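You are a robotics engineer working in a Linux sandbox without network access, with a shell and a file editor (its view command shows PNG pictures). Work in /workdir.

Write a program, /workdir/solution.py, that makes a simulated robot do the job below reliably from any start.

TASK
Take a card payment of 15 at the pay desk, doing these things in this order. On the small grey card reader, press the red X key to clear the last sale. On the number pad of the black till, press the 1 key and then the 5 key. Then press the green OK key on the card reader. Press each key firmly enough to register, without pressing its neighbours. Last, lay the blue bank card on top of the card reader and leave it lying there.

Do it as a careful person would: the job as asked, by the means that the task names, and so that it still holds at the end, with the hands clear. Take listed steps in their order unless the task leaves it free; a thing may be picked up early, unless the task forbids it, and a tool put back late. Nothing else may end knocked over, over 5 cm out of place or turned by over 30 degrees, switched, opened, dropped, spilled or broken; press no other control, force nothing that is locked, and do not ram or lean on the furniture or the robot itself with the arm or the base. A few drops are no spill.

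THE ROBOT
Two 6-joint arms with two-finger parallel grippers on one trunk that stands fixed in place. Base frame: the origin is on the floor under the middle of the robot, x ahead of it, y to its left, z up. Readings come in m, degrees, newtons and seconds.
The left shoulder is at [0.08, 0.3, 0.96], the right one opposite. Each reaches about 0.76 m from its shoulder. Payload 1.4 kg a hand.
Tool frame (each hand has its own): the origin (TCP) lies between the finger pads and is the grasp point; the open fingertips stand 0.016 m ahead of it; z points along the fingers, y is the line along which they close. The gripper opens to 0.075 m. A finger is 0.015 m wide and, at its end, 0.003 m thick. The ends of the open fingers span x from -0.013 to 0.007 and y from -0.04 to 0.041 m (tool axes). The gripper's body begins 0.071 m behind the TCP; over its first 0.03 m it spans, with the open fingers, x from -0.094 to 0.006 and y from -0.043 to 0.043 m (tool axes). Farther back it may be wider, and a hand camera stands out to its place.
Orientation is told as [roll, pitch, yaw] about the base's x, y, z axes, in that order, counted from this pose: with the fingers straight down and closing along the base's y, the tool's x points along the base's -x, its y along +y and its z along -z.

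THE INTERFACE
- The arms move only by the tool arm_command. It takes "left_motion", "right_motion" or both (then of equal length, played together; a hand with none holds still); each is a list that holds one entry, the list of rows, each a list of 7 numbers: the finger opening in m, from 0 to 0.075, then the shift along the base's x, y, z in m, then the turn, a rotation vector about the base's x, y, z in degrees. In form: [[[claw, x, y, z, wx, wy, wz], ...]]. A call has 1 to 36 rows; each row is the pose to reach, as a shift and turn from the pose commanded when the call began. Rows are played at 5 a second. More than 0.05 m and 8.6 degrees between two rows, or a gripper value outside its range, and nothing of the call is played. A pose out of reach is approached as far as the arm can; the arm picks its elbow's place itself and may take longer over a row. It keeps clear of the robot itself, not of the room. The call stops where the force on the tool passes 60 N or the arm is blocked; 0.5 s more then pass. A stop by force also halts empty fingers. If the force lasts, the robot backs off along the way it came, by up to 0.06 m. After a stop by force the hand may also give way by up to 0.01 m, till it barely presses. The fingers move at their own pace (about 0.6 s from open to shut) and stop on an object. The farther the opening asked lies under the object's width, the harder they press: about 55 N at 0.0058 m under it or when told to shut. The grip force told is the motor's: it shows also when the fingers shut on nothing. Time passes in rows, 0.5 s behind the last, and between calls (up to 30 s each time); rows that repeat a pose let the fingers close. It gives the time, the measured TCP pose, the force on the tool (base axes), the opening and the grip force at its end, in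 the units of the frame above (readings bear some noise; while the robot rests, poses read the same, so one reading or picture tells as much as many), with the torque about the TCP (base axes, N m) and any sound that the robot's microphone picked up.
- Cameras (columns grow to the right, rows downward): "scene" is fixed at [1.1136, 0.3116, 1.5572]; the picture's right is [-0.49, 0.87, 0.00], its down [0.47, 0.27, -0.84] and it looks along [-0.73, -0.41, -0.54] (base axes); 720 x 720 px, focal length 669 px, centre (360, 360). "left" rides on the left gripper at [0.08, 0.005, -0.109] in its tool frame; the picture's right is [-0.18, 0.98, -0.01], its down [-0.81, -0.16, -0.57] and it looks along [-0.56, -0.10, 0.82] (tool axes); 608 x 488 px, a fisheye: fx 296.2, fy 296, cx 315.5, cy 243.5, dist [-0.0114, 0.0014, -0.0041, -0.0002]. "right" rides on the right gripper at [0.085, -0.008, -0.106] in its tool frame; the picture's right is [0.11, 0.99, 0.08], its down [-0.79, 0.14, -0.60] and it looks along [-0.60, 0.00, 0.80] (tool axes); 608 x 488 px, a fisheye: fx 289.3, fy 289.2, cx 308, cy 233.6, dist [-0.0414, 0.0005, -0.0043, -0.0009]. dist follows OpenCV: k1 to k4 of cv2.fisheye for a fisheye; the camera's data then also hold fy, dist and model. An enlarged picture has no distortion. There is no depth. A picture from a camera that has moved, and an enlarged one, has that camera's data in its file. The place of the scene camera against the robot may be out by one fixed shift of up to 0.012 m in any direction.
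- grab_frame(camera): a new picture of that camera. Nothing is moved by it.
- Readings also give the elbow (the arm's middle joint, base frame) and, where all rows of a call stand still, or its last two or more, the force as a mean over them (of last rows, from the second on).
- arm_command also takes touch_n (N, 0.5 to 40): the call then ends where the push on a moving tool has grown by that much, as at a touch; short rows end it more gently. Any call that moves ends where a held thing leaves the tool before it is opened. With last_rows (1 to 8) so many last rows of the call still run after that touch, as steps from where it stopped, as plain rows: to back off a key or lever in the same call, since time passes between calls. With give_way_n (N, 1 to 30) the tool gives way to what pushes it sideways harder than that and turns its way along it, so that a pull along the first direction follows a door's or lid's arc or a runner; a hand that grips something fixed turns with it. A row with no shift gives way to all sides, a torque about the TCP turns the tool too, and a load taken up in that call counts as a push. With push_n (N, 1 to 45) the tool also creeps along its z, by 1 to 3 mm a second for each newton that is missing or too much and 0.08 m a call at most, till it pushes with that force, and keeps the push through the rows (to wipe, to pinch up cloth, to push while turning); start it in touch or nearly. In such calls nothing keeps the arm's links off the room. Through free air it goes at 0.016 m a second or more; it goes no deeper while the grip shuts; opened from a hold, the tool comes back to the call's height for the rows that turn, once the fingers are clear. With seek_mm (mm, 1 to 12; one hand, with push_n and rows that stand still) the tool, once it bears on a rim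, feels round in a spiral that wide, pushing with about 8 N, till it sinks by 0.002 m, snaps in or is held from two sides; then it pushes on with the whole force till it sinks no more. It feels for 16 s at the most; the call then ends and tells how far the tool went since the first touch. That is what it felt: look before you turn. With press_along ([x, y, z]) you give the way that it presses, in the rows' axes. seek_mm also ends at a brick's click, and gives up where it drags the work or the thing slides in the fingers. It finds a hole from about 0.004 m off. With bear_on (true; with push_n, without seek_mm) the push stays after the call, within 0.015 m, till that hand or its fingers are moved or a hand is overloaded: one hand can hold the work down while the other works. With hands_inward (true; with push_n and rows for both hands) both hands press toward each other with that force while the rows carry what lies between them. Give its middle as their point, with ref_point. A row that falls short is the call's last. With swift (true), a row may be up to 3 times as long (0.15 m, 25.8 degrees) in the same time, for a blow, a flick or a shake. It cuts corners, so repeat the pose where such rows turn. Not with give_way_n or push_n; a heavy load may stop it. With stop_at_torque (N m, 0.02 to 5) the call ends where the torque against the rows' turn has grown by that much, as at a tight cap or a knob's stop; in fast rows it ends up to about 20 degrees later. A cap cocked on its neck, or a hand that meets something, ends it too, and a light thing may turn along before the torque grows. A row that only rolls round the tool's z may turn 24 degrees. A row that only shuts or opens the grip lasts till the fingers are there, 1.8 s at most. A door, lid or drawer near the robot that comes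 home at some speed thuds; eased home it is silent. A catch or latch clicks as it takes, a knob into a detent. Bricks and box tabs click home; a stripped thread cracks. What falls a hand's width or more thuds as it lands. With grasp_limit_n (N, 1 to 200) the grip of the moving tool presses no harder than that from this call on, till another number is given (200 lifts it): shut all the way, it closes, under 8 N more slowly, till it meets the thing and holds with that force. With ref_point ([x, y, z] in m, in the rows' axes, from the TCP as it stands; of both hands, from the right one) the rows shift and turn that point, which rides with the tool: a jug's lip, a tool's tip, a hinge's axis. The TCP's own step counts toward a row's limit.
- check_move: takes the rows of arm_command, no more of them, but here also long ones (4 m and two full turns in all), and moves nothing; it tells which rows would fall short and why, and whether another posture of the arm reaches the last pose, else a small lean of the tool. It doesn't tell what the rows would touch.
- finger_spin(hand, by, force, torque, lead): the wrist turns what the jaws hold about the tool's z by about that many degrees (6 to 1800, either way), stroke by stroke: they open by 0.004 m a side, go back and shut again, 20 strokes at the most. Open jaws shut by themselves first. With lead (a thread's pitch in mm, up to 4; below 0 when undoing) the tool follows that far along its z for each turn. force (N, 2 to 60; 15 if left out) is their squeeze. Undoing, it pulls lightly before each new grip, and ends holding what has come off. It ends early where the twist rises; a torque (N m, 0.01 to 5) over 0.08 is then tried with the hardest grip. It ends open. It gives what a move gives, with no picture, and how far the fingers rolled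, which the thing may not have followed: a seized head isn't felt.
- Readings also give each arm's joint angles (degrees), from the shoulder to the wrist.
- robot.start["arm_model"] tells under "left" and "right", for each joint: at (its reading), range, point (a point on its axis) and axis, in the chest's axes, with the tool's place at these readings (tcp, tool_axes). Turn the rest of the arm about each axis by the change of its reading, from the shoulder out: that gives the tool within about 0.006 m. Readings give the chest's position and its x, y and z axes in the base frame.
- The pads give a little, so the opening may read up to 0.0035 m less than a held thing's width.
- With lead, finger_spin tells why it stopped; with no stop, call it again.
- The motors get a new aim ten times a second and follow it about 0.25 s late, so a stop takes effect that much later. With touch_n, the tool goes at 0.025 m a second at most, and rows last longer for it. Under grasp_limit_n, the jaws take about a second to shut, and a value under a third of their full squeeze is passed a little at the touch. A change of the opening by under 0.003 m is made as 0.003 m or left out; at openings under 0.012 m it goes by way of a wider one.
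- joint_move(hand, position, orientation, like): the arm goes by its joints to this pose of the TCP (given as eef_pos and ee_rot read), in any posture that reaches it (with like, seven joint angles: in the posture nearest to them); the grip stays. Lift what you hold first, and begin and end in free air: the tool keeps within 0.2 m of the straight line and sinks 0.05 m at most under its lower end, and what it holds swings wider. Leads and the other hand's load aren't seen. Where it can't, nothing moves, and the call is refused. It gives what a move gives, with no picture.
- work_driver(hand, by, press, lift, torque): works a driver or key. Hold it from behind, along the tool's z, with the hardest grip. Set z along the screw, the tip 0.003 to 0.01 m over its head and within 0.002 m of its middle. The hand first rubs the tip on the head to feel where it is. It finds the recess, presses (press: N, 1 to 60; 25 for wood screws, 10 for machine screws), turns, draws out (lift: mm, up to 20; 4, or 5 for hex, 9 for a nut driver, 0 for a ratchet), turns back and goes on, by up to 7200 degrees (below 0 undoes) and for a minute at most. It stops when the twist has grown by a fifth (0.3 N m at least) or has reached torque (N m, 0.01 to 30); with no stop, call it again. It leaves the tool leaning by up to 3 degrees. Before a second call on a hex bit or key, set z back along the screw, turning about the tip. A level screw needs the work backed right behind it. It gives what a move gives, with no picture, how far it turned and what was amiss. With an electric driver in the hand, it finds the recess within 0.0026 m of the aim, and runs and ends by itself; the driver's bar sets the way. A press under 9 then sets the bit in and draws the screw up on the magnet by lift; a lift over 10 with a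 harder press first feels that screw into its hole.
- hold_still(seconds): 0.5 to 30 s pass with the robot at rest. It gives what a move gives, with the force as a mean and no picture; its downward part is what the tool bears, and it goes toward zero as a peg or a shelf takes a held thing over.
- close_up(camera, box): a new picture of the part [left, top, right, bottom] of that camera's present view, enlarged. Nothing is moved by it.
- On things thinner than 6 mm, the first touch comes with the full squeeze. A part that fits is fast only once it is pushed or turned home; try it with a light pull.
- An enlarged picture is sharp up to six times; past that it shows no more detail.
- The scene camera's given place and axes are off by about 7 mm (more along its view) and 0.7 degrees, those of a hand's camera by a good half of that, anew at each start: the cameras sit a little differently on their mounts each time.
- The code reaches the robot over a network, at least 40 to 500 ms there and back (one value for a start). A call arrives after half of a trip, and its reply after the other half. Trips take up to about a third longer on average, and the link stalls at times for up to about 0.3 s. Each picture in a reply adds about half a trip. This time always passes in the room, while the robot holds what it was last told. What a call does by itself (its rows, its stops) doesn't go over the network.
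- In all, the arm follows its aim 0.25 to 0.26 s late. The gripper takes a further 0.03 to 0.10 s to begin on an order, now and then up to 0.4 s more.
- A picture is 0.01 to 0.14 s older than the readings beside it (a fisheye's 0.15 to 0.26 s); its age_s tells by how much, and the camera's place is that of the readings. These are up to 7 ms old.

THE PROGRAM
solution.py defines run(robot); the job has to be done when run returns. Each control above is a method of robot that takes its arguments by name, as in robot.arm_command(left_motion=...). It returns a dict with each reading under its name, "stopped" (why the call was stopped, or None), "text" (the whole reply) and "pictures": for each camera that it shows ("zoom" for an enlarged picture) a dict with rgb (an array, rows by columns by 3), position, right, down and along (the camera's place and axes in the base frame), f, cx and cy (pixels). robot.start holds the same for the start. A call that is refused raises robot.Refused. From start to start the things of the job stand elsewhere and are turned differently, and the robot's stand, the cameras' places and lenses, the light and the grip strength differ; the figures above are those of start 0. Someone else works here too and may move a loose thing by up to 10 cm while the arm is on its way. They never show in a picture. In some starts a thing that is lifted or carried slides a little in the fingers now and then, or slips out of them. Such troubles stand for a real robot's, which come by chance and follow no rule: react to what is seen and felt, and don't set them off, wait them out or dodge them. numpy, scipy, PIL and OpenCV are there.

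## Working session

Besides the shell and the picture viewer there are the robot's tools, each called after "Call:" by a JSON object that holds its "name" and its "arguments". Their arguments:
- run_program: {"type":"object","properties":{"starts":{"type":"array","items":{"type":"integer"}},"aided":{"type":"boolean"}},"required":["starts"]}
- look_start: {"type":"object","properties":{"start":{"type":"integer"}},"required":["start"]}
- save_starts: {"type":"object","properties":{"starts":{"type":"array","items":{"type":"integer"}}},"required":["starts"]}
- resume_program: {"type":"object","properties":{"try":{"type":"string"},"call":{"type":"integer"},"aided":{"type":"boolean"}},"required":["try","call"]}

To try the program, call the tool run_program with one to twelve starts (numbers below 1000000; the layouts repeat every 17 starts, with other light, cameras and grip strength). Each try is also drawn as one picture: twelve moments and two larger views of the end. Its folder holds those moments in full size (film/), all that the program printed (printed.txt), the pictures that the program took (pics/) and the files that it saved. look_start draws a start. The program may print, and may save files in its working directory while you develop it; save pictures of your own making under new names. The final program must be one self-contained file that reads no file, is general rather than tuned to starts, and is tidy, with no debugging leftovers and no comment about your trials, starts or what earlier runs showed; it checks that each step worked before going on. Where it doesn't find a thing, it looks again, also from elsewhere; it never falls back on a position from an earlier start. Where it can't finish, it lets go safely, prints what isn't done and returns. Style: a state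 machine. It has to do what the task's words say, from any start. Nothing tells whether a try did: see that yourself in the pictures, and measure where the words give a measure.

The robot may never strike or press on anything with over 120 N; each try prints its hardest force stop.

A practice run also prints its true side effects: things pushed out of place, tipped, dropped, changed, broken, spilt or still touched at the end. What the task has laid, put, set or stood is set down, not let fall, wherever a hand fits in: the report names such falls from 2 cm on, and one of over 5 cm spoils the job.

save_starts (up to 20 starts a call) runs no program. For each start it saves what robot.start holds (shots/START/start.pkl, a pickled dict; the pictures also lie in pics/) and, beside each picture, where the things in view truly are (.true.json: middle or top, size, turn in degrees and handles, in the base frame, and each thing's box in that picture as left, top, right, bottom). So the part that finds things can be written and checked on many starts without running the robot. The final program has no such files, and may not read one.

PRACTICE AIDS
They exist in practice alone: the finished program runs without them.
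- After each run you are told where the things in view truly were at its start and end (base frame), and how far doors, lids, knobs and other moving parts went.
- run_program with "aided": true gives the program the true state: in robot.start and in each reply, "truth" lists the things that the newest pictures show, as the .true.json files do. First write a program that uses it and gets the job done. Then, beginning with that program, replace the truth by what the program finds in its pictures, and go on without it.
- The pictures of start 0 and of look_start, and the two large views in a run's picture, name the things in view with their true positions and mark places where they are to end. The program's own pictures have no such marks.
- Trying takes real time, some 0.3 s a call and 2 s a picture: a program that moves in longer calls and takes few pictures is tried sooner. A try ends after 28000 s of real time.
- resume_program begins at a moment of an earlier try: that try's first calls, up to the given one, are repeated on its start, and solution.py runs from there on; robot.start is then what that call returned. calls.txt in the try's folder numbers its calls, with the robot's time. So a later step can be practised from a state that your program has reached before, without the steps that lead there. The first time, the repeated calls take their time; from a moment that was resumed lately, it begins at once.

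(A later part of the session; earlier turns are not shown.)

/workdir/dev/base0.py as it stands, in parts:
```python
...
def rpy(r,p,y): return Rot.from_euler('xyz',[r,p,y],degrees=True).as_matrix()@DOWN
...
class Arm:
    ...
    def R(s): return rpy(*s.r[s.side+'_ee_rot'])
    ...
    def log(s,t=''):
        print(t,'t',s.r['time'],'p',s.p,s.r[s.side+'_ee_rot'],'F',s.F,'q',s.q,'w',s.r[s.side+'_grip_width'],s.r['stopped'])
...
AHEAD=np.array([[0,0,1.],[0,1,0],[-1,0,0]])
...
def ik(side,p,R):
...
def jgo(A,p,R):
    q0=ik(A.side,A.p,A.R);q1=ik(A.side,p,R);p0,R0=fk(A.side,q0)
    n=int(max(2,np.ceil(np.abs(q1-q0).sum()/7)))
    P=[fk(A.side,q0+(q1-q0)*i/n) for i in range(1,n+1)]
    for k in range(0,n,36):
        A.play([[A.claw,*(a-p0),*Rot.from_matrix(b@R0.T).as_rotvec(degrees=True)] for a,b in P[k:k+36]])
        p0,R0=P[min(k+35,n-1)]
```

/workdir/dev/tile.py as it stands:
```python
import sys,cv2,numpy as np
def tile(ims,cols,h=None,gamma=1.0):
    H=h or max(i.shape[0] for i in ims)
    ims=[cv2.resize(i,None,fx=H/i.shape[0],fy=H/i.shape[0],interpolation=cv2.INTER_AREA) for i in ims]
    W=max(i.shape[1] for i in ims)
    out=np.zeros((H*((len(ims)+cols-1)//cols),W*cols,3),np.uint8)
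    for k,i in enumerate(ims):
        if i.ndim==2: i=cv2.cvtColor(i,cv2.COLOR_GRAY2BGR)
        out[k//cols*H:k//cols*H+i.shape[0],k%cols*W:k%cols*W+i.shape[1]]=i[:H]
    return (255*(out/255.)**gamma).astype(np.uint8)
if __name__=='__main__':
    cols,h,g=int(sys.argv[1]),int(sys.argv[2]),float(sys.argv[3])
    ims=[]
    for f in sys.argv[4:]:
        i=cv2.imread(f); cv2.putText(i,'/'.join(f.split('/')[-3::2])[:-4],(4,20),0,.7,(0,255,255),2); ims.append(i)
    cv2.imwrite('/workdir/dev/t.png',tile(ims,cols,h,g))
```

View /workdir/dev/t.png

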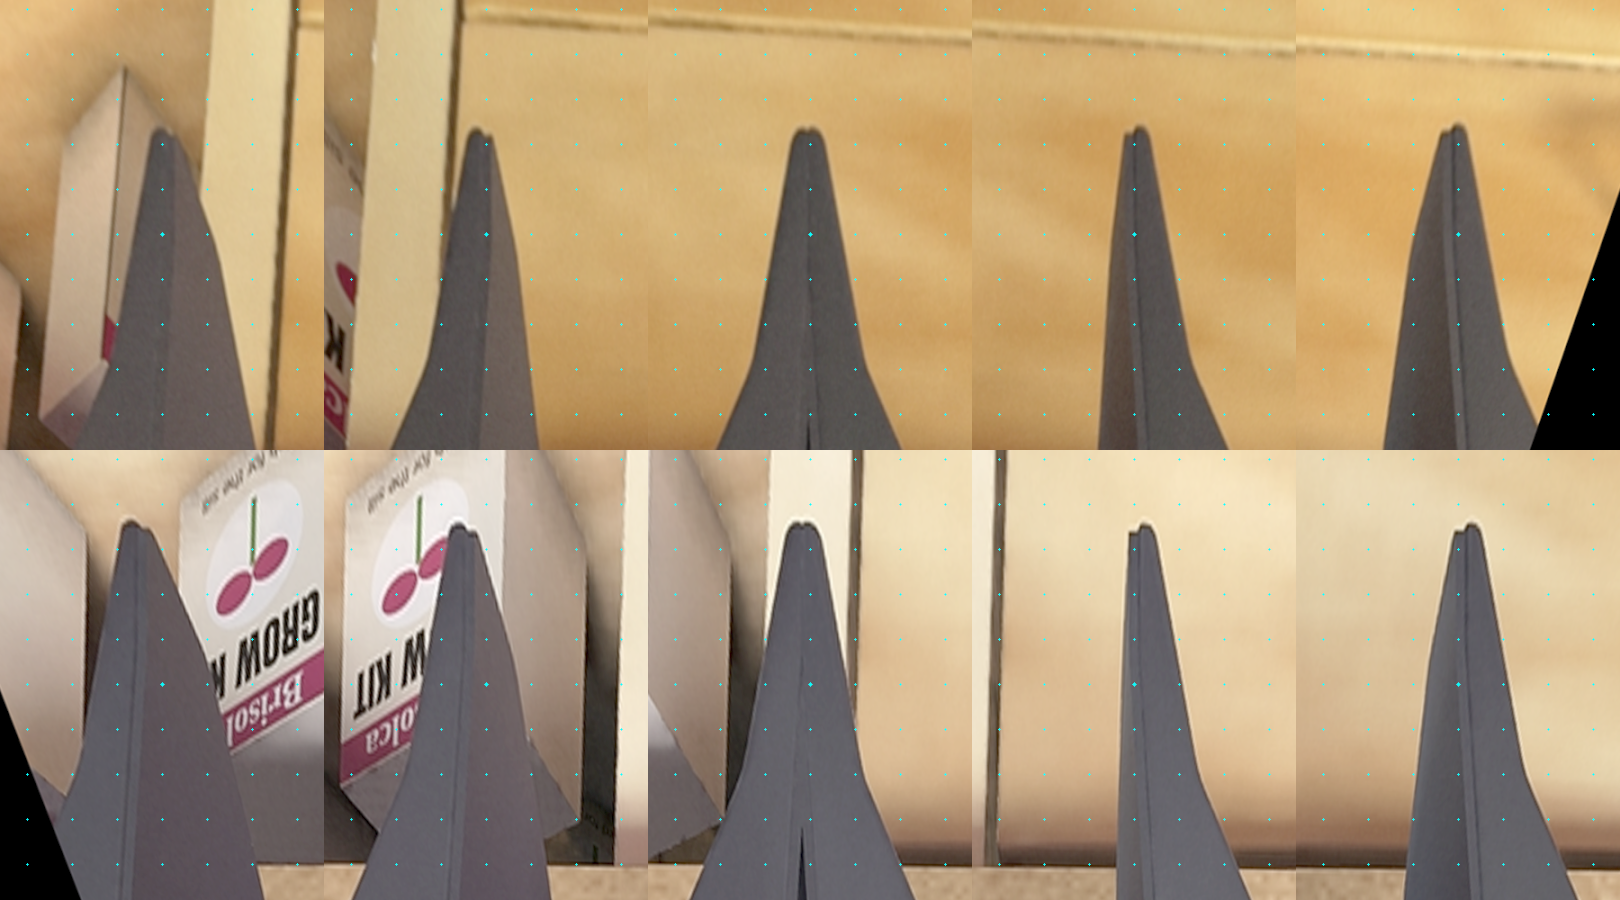

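```bash
cd /workdir; mkdir -p src; cat > src/10_base.py <<'E'
from dataclasses import dataclass
from itertools import product

import cv2
import numpy as np
from scipy import ndimage
from scipy.optimize import least_squares
from scipy.spatial.transform import Rotation

UP = np.array([0.0, 0.0, 1.0])


class Failure(Exception):
    """A step did not work."""


# ---------------------------------------------------------------- geometry

def rot(axis, degrees):
    c, s = np.cos(np.radians(degrees)), np.sin(np.radians(degrees))
    return np.array({"x": [[1, 0, 0], [0, c, -s], [0, s, c]],
                     "y": [[c, 0, s], [0, 1, 0], [-s, 0, c]],
                     "z": [[c, -s, 0], [s, c, 0], [0, 0, 1]]}[axis])


def from_rotvec(degrees):
    return Rotation.from_rotvec(degrees, degrees=True).as_matrix()


def to_rotvec(matrix):
    return Rotation.from_matrix(matrix).as_rotvec(degrees=True)


def norm(v):
    return np.linalg.norm(v, axis=-1)


def unit(v):
    return v / np.maximum(norm(v), 1e-12)[..., None]


def heading(v):
    return np.degrees(np.arctan2(v[1], v[0]))


def wrap(degrees, period=360):
    return (degrees + period / 2) % period - period / 2


def plane_grid(box, step):
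    """Points of the plane z = 0 inside box (x0, x1, y0, y1), as rows by columns."""
    x0, x1, y0, y1 = box
    x, y = np.meshgrid(x0 + step * np.arange(round((x1 - x0) / step) + 1),
                       y0 + step * np.arange(round((y1 - y0) / step) + 1))
    return np.stack([x, y, np.zeros_like(x)], -1)


@dataclass
class Pose:
    p: np.ndarray
    R: np.ndarray

    def __call__(self, points):
        return np.asarray(points, float) @ self.R.T + self.p

    def __matmul__(self, other):
        return Pose(self(other.p), self.R @ other.R)

    def local(self, points):
        return (np.asarray(points, float) - self.p) @ self.R

    def inverse(self):
        return Pose(-self.p @ self.R, self.R.T)

    def shifted(self, by):
        return Pose(self.p + by, self.R)

    def turned(self, turn, about):
        return Pose(about + turn @ (self.p - about), turn @ self.R)

    @property
    def yaw(self):
        return heading(self.R[:, 0])


def upright(p, yaw):
    return Pose(np.array(p, float), rot("z", yaw))


# ---------------------------------------------------------------- pictures

class View:
    """A picture with its camera. For a hand camera, tip is the pose of that hand's fingertips."""

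    def __init__(self, picture):
        self.rgb = np.ascontiguousarray(picture["rgb"]).astype(np.float32)
        axes = np.column_stack([picture[k] for k in ("right", "down", "along")])
        self.camera = Pose(np.array(picture["position"], float), Rotation.from_matrix(axes).as_matrix())
        self.focal = np.array([picture["f"], picture.get("fy", picture["f"])], float)
        self.centre = np.array([picture["cx"], picture["cy"]], float) - 0.5
        self.fisheye = np.array(picture["dist"], float) if picture.get("model") == "fisheye" else None
        self.size = np.array(self.rgb.shape[1::-1])
        self.tip = None
        self.opening = 0.0

    def _bend(self, angle):
        return np.polyval([*self.fisheye[::-1], 1.0], angle ** 2)

    def project(self, points):
        c = self.camera.local(points)
        if self.fisheye is None:
            scale = 1 / np.maximum(c[..., 2], 1e-4)
        else:
            radius = np.maximum(norm(c[..., :2]), 1e-9)
            angle = np.minimum(np.arctan2(radius, c[..., 2]), 1.5)
            scale = angle * self._bend(angle) / radius
        return c[..., :2] * scale[..., None] * self.focal + self.centre

    def rays(self, pixels):
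        xy = (np.asarray(pixels, float) - self.centre) / self.focal
        if self.fisheye is not None:
            angle = radius = np.clip(norm(xy), 1e-9, 1.25)
            for _ in range(6):
                angle = radius / self._bend(angle)
            xy = unit(xy) * np.tan(np.minimum(angle, 1.5))[..., None]
        return unit(np.concatenate([xy, np.ones_like(xy[..., :1])], -1)) @ self.camera.R.T

    def hit(self, pixels, point, normal=UP):
        """Where the rays of these pixels meet the plane through point."""
        rays = self.rays(pixels)
        reach = ((point - self.camera.p) @ normal) / np.minimum(rays @ normal, -1e-3)
        return self.camera.p + rays * reach[..., None]

    def sees(self, points):
        """Which points lie inside the picture and are not hidden by the camera's own hand."""
        pixels = self.project(points)
        seen = np.all((pixels > 1) & (pixels < self.size - 2), axis=-1)
        if self.fisheye is not None:
            seen &= norm((pixels - self.centre) / self.focal) < 1.0
        if self.tip is not None:
            eye = self.tip.local(self.camera.p)
            ray = self.tip.local(points) - eye
            share = (FINGER_FACE - eye[0]) / np.minimum(ray[..., 0], -1e-6)
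            side, back = np.abs(eye[1] + share * ray[..., 1]), -eye[2] - share * ray[..., 2]
            gap = self.opening / 2
            finger = (back > -0.0015) & (side < gap + finger_thickness(back) + 0.0015) \
                & (side > gap * (1 - back / 0.09) - 0.003)
            seen &= ~((share < 1) & (finger | (back > 0.058)))
        return seen

    def sample(self, points, image=None):
        pixels = self.project(points).astype(np.float32)
        return cv2.remap(self.rgb if image is None else image, pixels[..., 0], pixels[..., 1],
                         cv2.INTER_LINEAR, borderMode=cv2.BORDER_REPLICATE)


def log_grey(rgb):
    return np.log(rgb.mean(-1) + 12)


def blur(image, sigma):
    return cv2.GaussianBlur(image, (0, 0), sigma)


def blobs(mask, least):
    """The pixels (column, row) of each patch of a mask with at least that area, largest first."""
    count, labels, stats, _ = cv2.connectedComponentsWithStats(mask.astype(np.uint8))
    for i in sorted(range(1, count), key=lambda i: -stats[i, 4]):
        x, y, w, h, area = stats[i]
        if area >= least:
            yield np.argwhere(labels[y:y + h, x:x + w] == i)[:, ::-1] + [x, y]


E
cat > dev/fing2.py <<'E'
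exec(open('src/10_base.py').read())
import pickle
np.set_printoptions(precision=2,suppress=True,linewidth=170)
def outline(w,m,far=False):
    back=np.linspace(.002,.022,11);P=[];N=[]
    for s in(-1,1):
        P+=[np.c_[m[0]+m[1]*back,s*(w/2+m[2]+m[3]*back),-back],np.tile([m[0],s*(w/2+.0007),0],(3,1))];N+=[np.tile([0,s,0],(11,1)),np.tile([0,0,1.7],(3,1))]
        if far and w>.03:
            x=np.linspace(.003,.008,5);P+=[np.c_[m[0]-x,s*(w/2+m[4]+0*x),-m[5]*x]];N+=[np.tile([0,-s,0],(5,1))]
    return np.vstack(P),np.vstack(N)
def search(views,m):
    t=np.zeros(3);ray=unit(-views[0].tip.local(views[0].camera.p));a=unit(np.cross(ray,[0,1,0]));B=np.array([np.cross(a,ray),a,ray])
    for span,n,gap in(((.010,.010,.018),(41,31,25),.0006),((.0008,.0012,.003),(13,17,17),.0003)):
        C=t+np.array(list(product(*[np.linspace(-s,s,k) for s,k in zip(span,n)])))@B;sc=0
        for v in views:
            P,N=outline(v.opening,m);g=blur(log_grey(v.rgb),1.0)
            d=v.sample(v.tip(P+N*gap-C[:,None]),g)-v.sample(v.tip(P-N*gap-C[:,None]),g)
            sc=sc+np.tanh(d/.6).mean(1)/len(views)
        t=C[sc.argmax()]
    return t,sc.max()
cams=[]
for n in(0,6,7,12,14,16):
    S=pickle.load(open(f'runs/005_start{n}/S.pkl','rb'))
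    for k in(0,3):
        vs=[]
        for s in S[k:k+3]:
            v=View(s['pic']);v.tip=Pose(s['p']+s['R'][:,2]*.016,s['R']);v.opening=s['w'];vs.append(v)
        cams.append(vs)
m=np.array([.005,0,.0016,.17,-.0003,0])
for it in range(2):
    ts=[];obs=[]
    for ci,vs in enumerate(cams):
        t,sc=search([vs[0],vs[2]],m);ts.append(t)
        if it:print(t*1000,round(sc,2),(search([vs[1],vs[2]],m)[0]-t)*1000)
        for v in vs:
            P,N=outline(v.opening,m,True);o=np.linspace(-.0012,.0012,49)
            g=v.sample(v.tip(P[:,None]+N[:,None]*o[:,None]-t),blur(v.rgb.mean(-1),.8));d=ndimage.gaussian_filter1d(g,3,order=1,axis=1)
            obs.append((ci,v,v.project(v.tip(P+N*o[d.argmax(1)][:,None]-t)),d.max(1)>2))
    def res(x):
        r=[]
        for ci,v,px,okk in obs:
            t=x[6+3*ci:9+3*ci];P,N=outline(v.opening,x[:6],True)
            q=v.project(v.tip(P-t));tan=np.gradient(q,axis=0)
            for i in range(len(P)):
                j=i+1 if i+1<len(P) and (N[i+1]==N[i]).all() else i-1
                tan[i]=q[j]-q[i] if N[i,2]==0 and norm(P[j]-P[i])<.004 else v.project(v.tip(P[i]-t+([0,.001,0] if N[i,2] else [.001,0,0])))-q[i]
            tan=unit(tan);e=q-px;r.append((e[:,0]*tan[:,1]-e[:,1]*tan[:,0])[okk])
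        return np.r_[np.concatenate(r),x[6:]/.004*.3]
    o=least_squares(res,np.r_[m,np.ravel(ts)],loss='soft_l1',f_scale=.3,x_scale=np.r_[.001,.05,.001,.05,.001,.1,[.001]*36],max_nfev=15)
    m=o.x[:6];print('model',m*1000,np.median(np.abs(o.fun)),'mean t',o.x[6:].reshape(-1,3).mean(0)*1000,o.x[6:].reshape(-1,3).std(0)*1000)
E
time python3 dev/fing2.py
```

```text
model [   7.58   14.8     1.8   171.44   -0.41 -193.62] 0.5326073585185991 mean t [ 0.03 -0.36  3.31] [3.72 3.28 3.52]
[-6.87  6.17  7.86] 0.85 [-1.09 -0.21  1.97]
[ 1.83 -1.5   1.4 ] 0.45 [-4.01  1.06  6.29]
[-1.6  -4.27  3.25] 0.6 [-1.36 -0.1   2.25]
[ 2.39 -3.83  5.82] 0.46 [ 0.62 -0.05 -0.94]
[6.33 0.34 1.65] 0.77 [-1.79 -0.15  2.86]
[ 4.39 -3.33 -6.44] 0.83 [-1.34  0.06  1.81]
[2.25 0.2  1.97] 0.55 [-1.86 -0.18  2.81]
[-3.35  1.82  7.64] 0.29 [ 0.61 -0.13 -0.49]
[ 3.18 -4.59  4.16] 0.82 [-1.77 -0.04  2.87]
[-2.5   2.83  6.79] 0.68 [-1.51  0.12  2.14]
[-2.32  3.16  2.61] 0.56 [-1.25 -0.1   1.87]
[-2.58 -0.36  2.79] 0.45 [-0.09 -0.22  0.4 ]
model [   7.62   15.43    1.82  171.34   -0.4  -223.63] 0.5983813589047268 mean t [ 0.04 -0.35  3.39] [3.77 3.28 3.57]
real	0m24.655s
user	0m25.966s
sys	0m1.348s
```

```bash
cd /workdir; cat dev/base0.py > solution.py; cat >> solution.py <<'E'
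def run(robot):
    S=[]
    c=robot.start['pictures']['scene']
    L=Arm(robot,'left');A=Arm(robot,'right')
    def scene():
        d=A.p-A.R[:,2]*.01-c['position'];z=d@c['along'];u=c['cx']+c['f']*(d@c['right'])/z;v=c['cy']+c['f']*(d@c['down'])/z
        for h in(60,200):
            r=robot.close_up(camera='scene',box=[int(max(0,u-h)),int(max(0,v-h)),int(min(720,u+h)),int(min(720,v+h))])
            S.append(dict(pic=r['pictures']['zoom'],p=A.p,R=A.R,w=A.r['right_grip_width']))
    A.claw=0
    R=rot('z',85)@rot('y',40)@rot('x',90)@AHEAD
    print(ik('right',np.array([.27,.1,1.1]),R))
    jgo(A,np.array([.27,.1,1.1]),R);A.log();scene()
    R=rot('z',85)@rot('y',0)@rot('x',90)@AHEAD
    jgo(A,np.array([.3,.1,1.25]),R);A.log();scene()
    R=rot('z',85)@rot('y',-40)@rot('x',90)@AHEAD
    jgo(A,np.array([.33,-.05,1.4]),R);A.log();scene()
    pickle.dump(S,open('S.pkl','wb'))
E
```

```text
(no output)
```

Call:
{"name": "run_program", "arguments": {"starts": [2]}}

```text
start 2: the program ran to its end; ended at 21 s after 10 calls; force stops 0; side effects: none; picture: runs/006_start2/film.png
truly, at the start (base frame, m): card reader cancel key middle [0.664, 0.166, 0.927], slid to -0.0 (shut 0.0, open 0.002); till one key middle [0.617, -0.203, 1.064], slid to -0.0 (shut 0.0, open 0.002); till five key middle [0.639, -0.228, 1.071], slid to -0.0 (shut 0.0, open 0.002); card reader enter key middle [0.632, 0.174, 0.927], slid to -0.0 (shut 0.0, open 0.002); bank card middle [0.449, 0.159, 0.903], turned -23.0 degrees; card reader middle [0.63, 0.099, 0.929], turned 166.0 degrees; salad token middle [0.425, 0.386, 0.905], turned -62.0 degrees; salad token middle [0.46, 0.465, 0.905], turned -138.0 degrees; salad token middle [0.473, 0.526, 0.905], turned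 99.0 degrees; salad token middle [0.434, 0.605, 0.905], turned -151.0 degrees; index card middle [0.572, 0.503, 0.904], turned -130.0 degrees; till cash key middle [0.588, -0.346, 1.056], slid to -0.0 (shut 0.0, open 0.002); card reader five key middle [0.64, 0.139, 0.933], slid to -0.0 (shut 0.0, open 0.002); rubber stamp middle [0.724, 0.334, 0.942], turned -72.0 degrees; till void key middle [0.656, -0.349, 1.078], slid to -0.0 (shut 0.0, open 0.002)
truly, at the end (base frame, m): card reader cancel key middle [0.664, 0.166, 0.927], slid to -0.0 (shut 0.0, open 0.002); till one key middle [0.617, -0.203, 1.064], slid to -0.0 (shut 0.0, open 0.002); till five key middle [0.639, -0.228, 1.071], slid to -0.0 (shut 0.0, open 0.002); card reader enter key middle [0.632, 0.174, 0.927], slid to -0.0 (shut 0.0, open 0.002); bank card middle [0.449, 0.159, 0.903], turned -23.0 degrees; card reader middle [0.63, 0.099, 0.929], turned 166.0 degrees; salad token middle [0.425, 0.386, 0.905], turned -62.0 degrees; salad token middle [0.46, 0.465, 0.905], turned -138.0 degrees; salad token middle [0.473, 0.526, 0.905], turned 99.0 degrees; salad token middle [0.434, 0.605, 0.905], turned -151.0 degrees; index card middle [0.572, 0.503, 0.904], turned -130.0 degrees; card reader five key middle [0.64, 0.139, 0.933], slid to -0.0 (shut 0.0, open 0.002); rubber stamp middle [0.724, 0.334, 0.942], turned -72.0 degrees
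truly, parts that move: card reader cancel key slides from 0 (shut) to 2 (open) mm: -0 at the start, -0 to -0 on the way, -0 at the end; till one key slides from 0 (shut) to 2 (open) mm: -0 at the start, -0 to -0 on the way, -0 at the end; till five key slides from 0 (shut) to 2 (open) mm: -0 at the start, -0 to -0 on the way, -0 at the end; card reader enter key slides from 0 (shut) to 2 (open) mm: -0 at the start, -0 to -0 on the way, -0 at the end; till cash key slides from 0 (shut) to 2 (open) mm: -0 at the start, -0 to -0 on the way, -0 at the end; card reader five key slides from 0 (shut) to 2 (open) mm: -0 at the start, -0 to -0 on the way, -0 at the end; till void key slides from 0 (shut) to 2 (open) mm: -0 at the start, -0 to -0 on the way, -0 at the end
[47.966   9.2535 85.3955 41.7791 27.4762 64.1278]
 t 9.5 p [0.2707 0.0976 1.1006] [49.8, -0.5, -5.4] F [-2.1 -3.3 -1.7] q [47.8  8.8  0.  85.7 42.  63.1 64. ] w 0.0 None
 t 14.9 p [0.3019 0.1061 1.2454] [89.5, 0.2, -4.4] F [2.7 4.7 0.6] q [40.9  3.5  0.  94.7 -7.5 45.4 89.6] w 0.0 None
 t 19.3 p [0.3428 0.0359 1.346 ] [112.7, 3.1, -9.2] F [1.  1.2 0.9] q [ 30.8   2.8   0.   97.2 -42.3  46.1 117.1] w 0.0 None
```

```bash
cd /workdir; cat > dev/show.py <<'E'
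exec(open('src/10_base.py').read())
import sys; sys.path.insert(0,'dev')
import pickle
from tile import tile
S=pickle.load(open('runs/006_start2/S.pkl','rb'));ims=[]
for i,box,res,g in((0,(-.03,.02,-.025,.03),.0001,5),(2,(-.03,.02,-.025,.03),.0001,5),(1,(-.18,.13,-.30,.04),.0006,20)):
    s=S[i];v=View(s['pic']);G=plane_grid(box,res)[...,[0,2,1]]
    im=v.sample(Pose(s['p'],s['R'])(G))[...,::-1].astype(np.uint8).copy()
    for x in range(-200,200,g):
        for z in range(-300,100,g): cv2.circle(im,(int((x/1e3-box[0])/res),int((z/1e3-box[2])/res)),3 if x==z==0 else 1,(255,255,0),-1)
    ims.append(im)
cv2.imwrite('dev/t.png',tile(ims,3,550,.55))
E
python3 dev/show.py
```

```text
(no output)
```

View /workdir/dev/t.png

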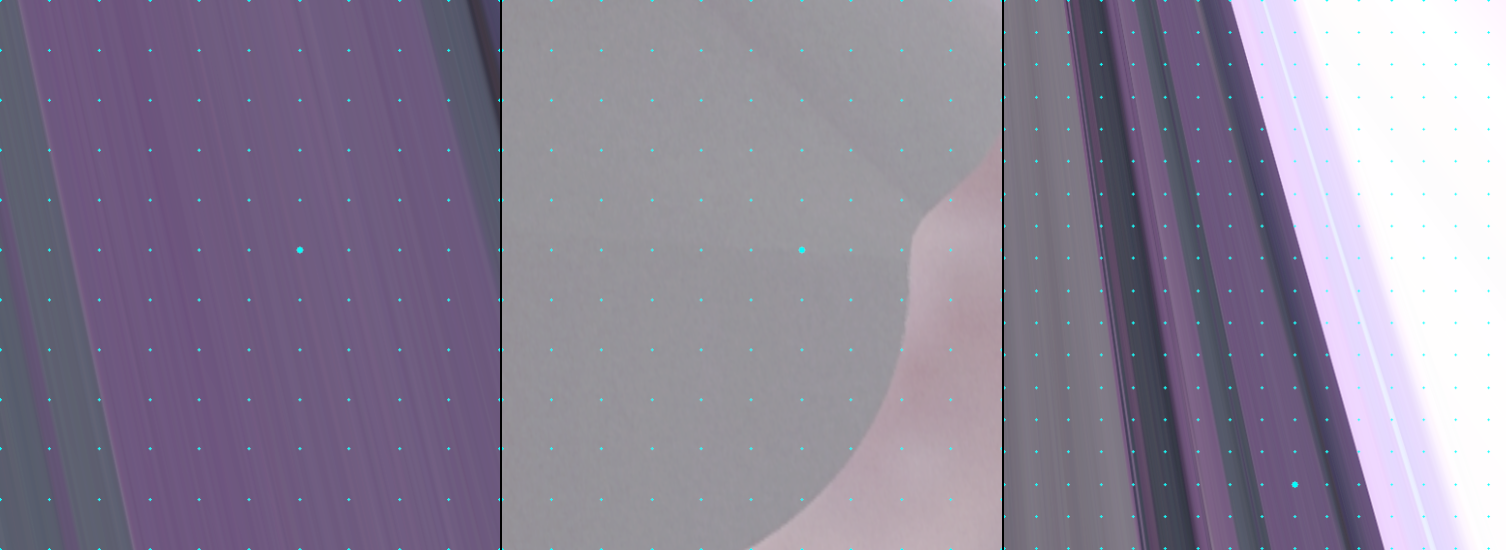

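```bash
cd /workdir; cat dev/base0.py > solution.py; cat >> solution.py <<'E'
def run(robot):
    S=[]
    c=robot.start['pictures']['scene']
    A=Arm(robot,'left')
    def scene():
        d=A.p-A.R[:,2]*.01-c['position'];z=d@c['along'];u=c['cx']+c['f']*(d@c['right'])/z;v=c['cy']+c['f']*(d@c['down'])/z
        for h in(60,330):
            r=robot.close_up(camera='scene',box=[int(max(0,u-h)),int(max(0,v-h)),int(min(720,u+h)),int(min(720,v+h))])
            S.append(dict(pic=r['pictures']['zoom'],p=A.p,R=A.R))
    A.claw=0
    jgo(A,np.array([.31,.1,1.05]),rpy(-50,0,0));A.log();scene()
    jgo(A,np.array([.31,.1,1.05]),rpy(-50,0,0)@rot('z',90));A.log();scene()
    pickle.dump(S,open('S.pkl','wb'))
E
```

```text
(no output)
```

Call:
{"name": "run_program", "arguments": {"starts": [2], "aided": true}}

```text
start 2: the program ran to its end; ended at 11 s after 6 calls; force stops 0; side effects: none; picture: runs/007_start2/film.png
truly, at the start (base frame, m): card reader cancel key middle [0.664, 0.166, 0.927], slid to -0.0 (shut 0.0, open 0.002); till one key middle [0.617, -0.203, 1.064], slid to -0.0 (shut 0.0, open 0.002); till five key middle [0.639, -0.228, 1.071], slid to -0.0 (shut 0.0, open 0.002); card reader enter key middle [0.632, 0.174, 0.927], slid to -0.0 (shut 0.0, open 0.002); bank card middle [0.449, 0.159, 0.903], turned -23.0 degrees; card reader middle [0.63, 0.099, 0.929], turned 166.0 degrees; salad token middle [0.425, 0.386, 0.905], turned -62.0 degrees; salad token middle [0.46, 0.465, 0.905], turned -138.0 degrees; salad token middle [0.473, 0.526, 0.905], turned 99.0 degrees; salad token middle [0.434, 0.605, 0.905], turned -151.0 degrees; index card middle [0.572, 0.503, 0.904], turned -130.0 degrees; till cash key middle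 [0.588, -0.346, 1.056], slid to -0.0 (shut 0.0, open 0.002); card reader five key middle [0.64, 0.139, 0.933], slid to -0.0 (shut 0.0, open 0.002); rubber stamp middle [0.724, 0.334, 0.942], turned -72.0 degrees; till void key middle [0.656, -0.349, 1.078], slid to -0.0 (shut 0.0, open 0.002)
truly, at the end (base frame, m): card reader cancel key middle [0.664, 0.166, 0.927], slid to -0.0 (shut 0.0, open 0.002); till one key middle [0.617, -0.203, 1.064], slid to -0.0 (shut 0.0, open 0.002); till five key middle [0.639, -0.228, 1.071], slid to -0.0 (shut 0.0, open 0.002); card reader enter key middle [0.632, 0.174, 0.927], slid to -0.0 (shut 0.0, open 0.002); bank card middle [0.449, 0.159, 0.903], turned -23.0 degrees; card reader middle [0.63, 0.099, 0.929], turned 166.0 degrees; salad token middle [0.425, 0.386, 0.905], turned -62.0 degrees; card reader five key middle [0.64, 0.139, 0.933], slid to -0.0 (shut 0.0, open 0.002); till cash key middle [0.588, -0.346, 1.056], slid to -0.0 (shut 0.0, open 0.002); salad token middle [0.46, 0.465, 0.905], turned -138.0 degrees; till void key middle [0.656, -0.349, 1.078], slid to -0.0 (shut 0.0, open 0.002)
truly, parts that move: card reader cancel key slides from 0 (shut) to 2 (open) mm: -0 at the start, -0 to -0 on the way, -0 at the end; till one key slides from 0 (shut) to 2 (open) mm: -0 at the start, -0 to -0 on the way, -0 at the end; till five key slides from 0 (shut) to 2 (open) mm: -0 at the start, -0 to -0 on the way, -0 at the end; card reader enter key slides from 0 (shut) to 2 (open) mm: -0 at the start, -0 to -0 on the way, -0 at the end; till cash key slides from 0 (shut) to 2 (open) mm: -0 at the start, -0 to -0 on the way, -0 at the end; card reader five key slides from 0 (shut) to 2 (open) mm: -0 at the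 start, -0 to -0 on the way, -0 at the end; till void key slides from 0 (shut) to 2 (open) mm: -0 at the start, -0 to -0 on the way, -0 at the end
 t 4.4 p [0.3114 0.1013 1.0483] [-49.1, 0.3, 0.2] F [4.2 0.7 1.7] q [13.8  2.8  0.  99.9 62.  42.8 20.9] w 0.0 None
 t 9.3 p [0.3105 0.0991 1.0509] [-1.4, -50.2, -89.3] F [ 0.4 -1.   0.4] q [ 21.8  -5.5   0.  101.1  61.6  44.  -58.4] w 0.0 None
```

```bash
cd /workdir; cat > dev/show.py <<'E'
exec(open('src/10_base.py').read())
import sys; sys.path.insert(0,'dev')
import pickle
from tile import tile
S=pickle.load(open('runs/007_start2/S.pkl','rb'));ims=[]
for i,box,res,g in((0,(-.05,.04,-.04,.05),.00015,5),(1,(-.18,.13,-.30,.04),.0006,20),(3,(-.13,.13,-.30,.04),.0006,20)):
    s=S[i];v=View(s['pic']);G=plane_grid(box,res)[...,[0,2,1] if i<2 else [2,0,1]]
    im=v.sample(Pose(s['p'],s['R'])(G))[...,::-1].astype(np.uint8).copy()
    for x in range(-200,200,g):
        for z in range(-300,100,g): cv2.circle(im,(int((x/1e3-box[0])/res),int((z/1e3-box[2])/res)),3 if x==z==0 else 1,(255,255,0),-1)
    ims.append(im)
cv2.imwrite('dev/t.png',tile(ims,3,560,.7))
E
python3 dev/show.py
```

```text
(no output)
```

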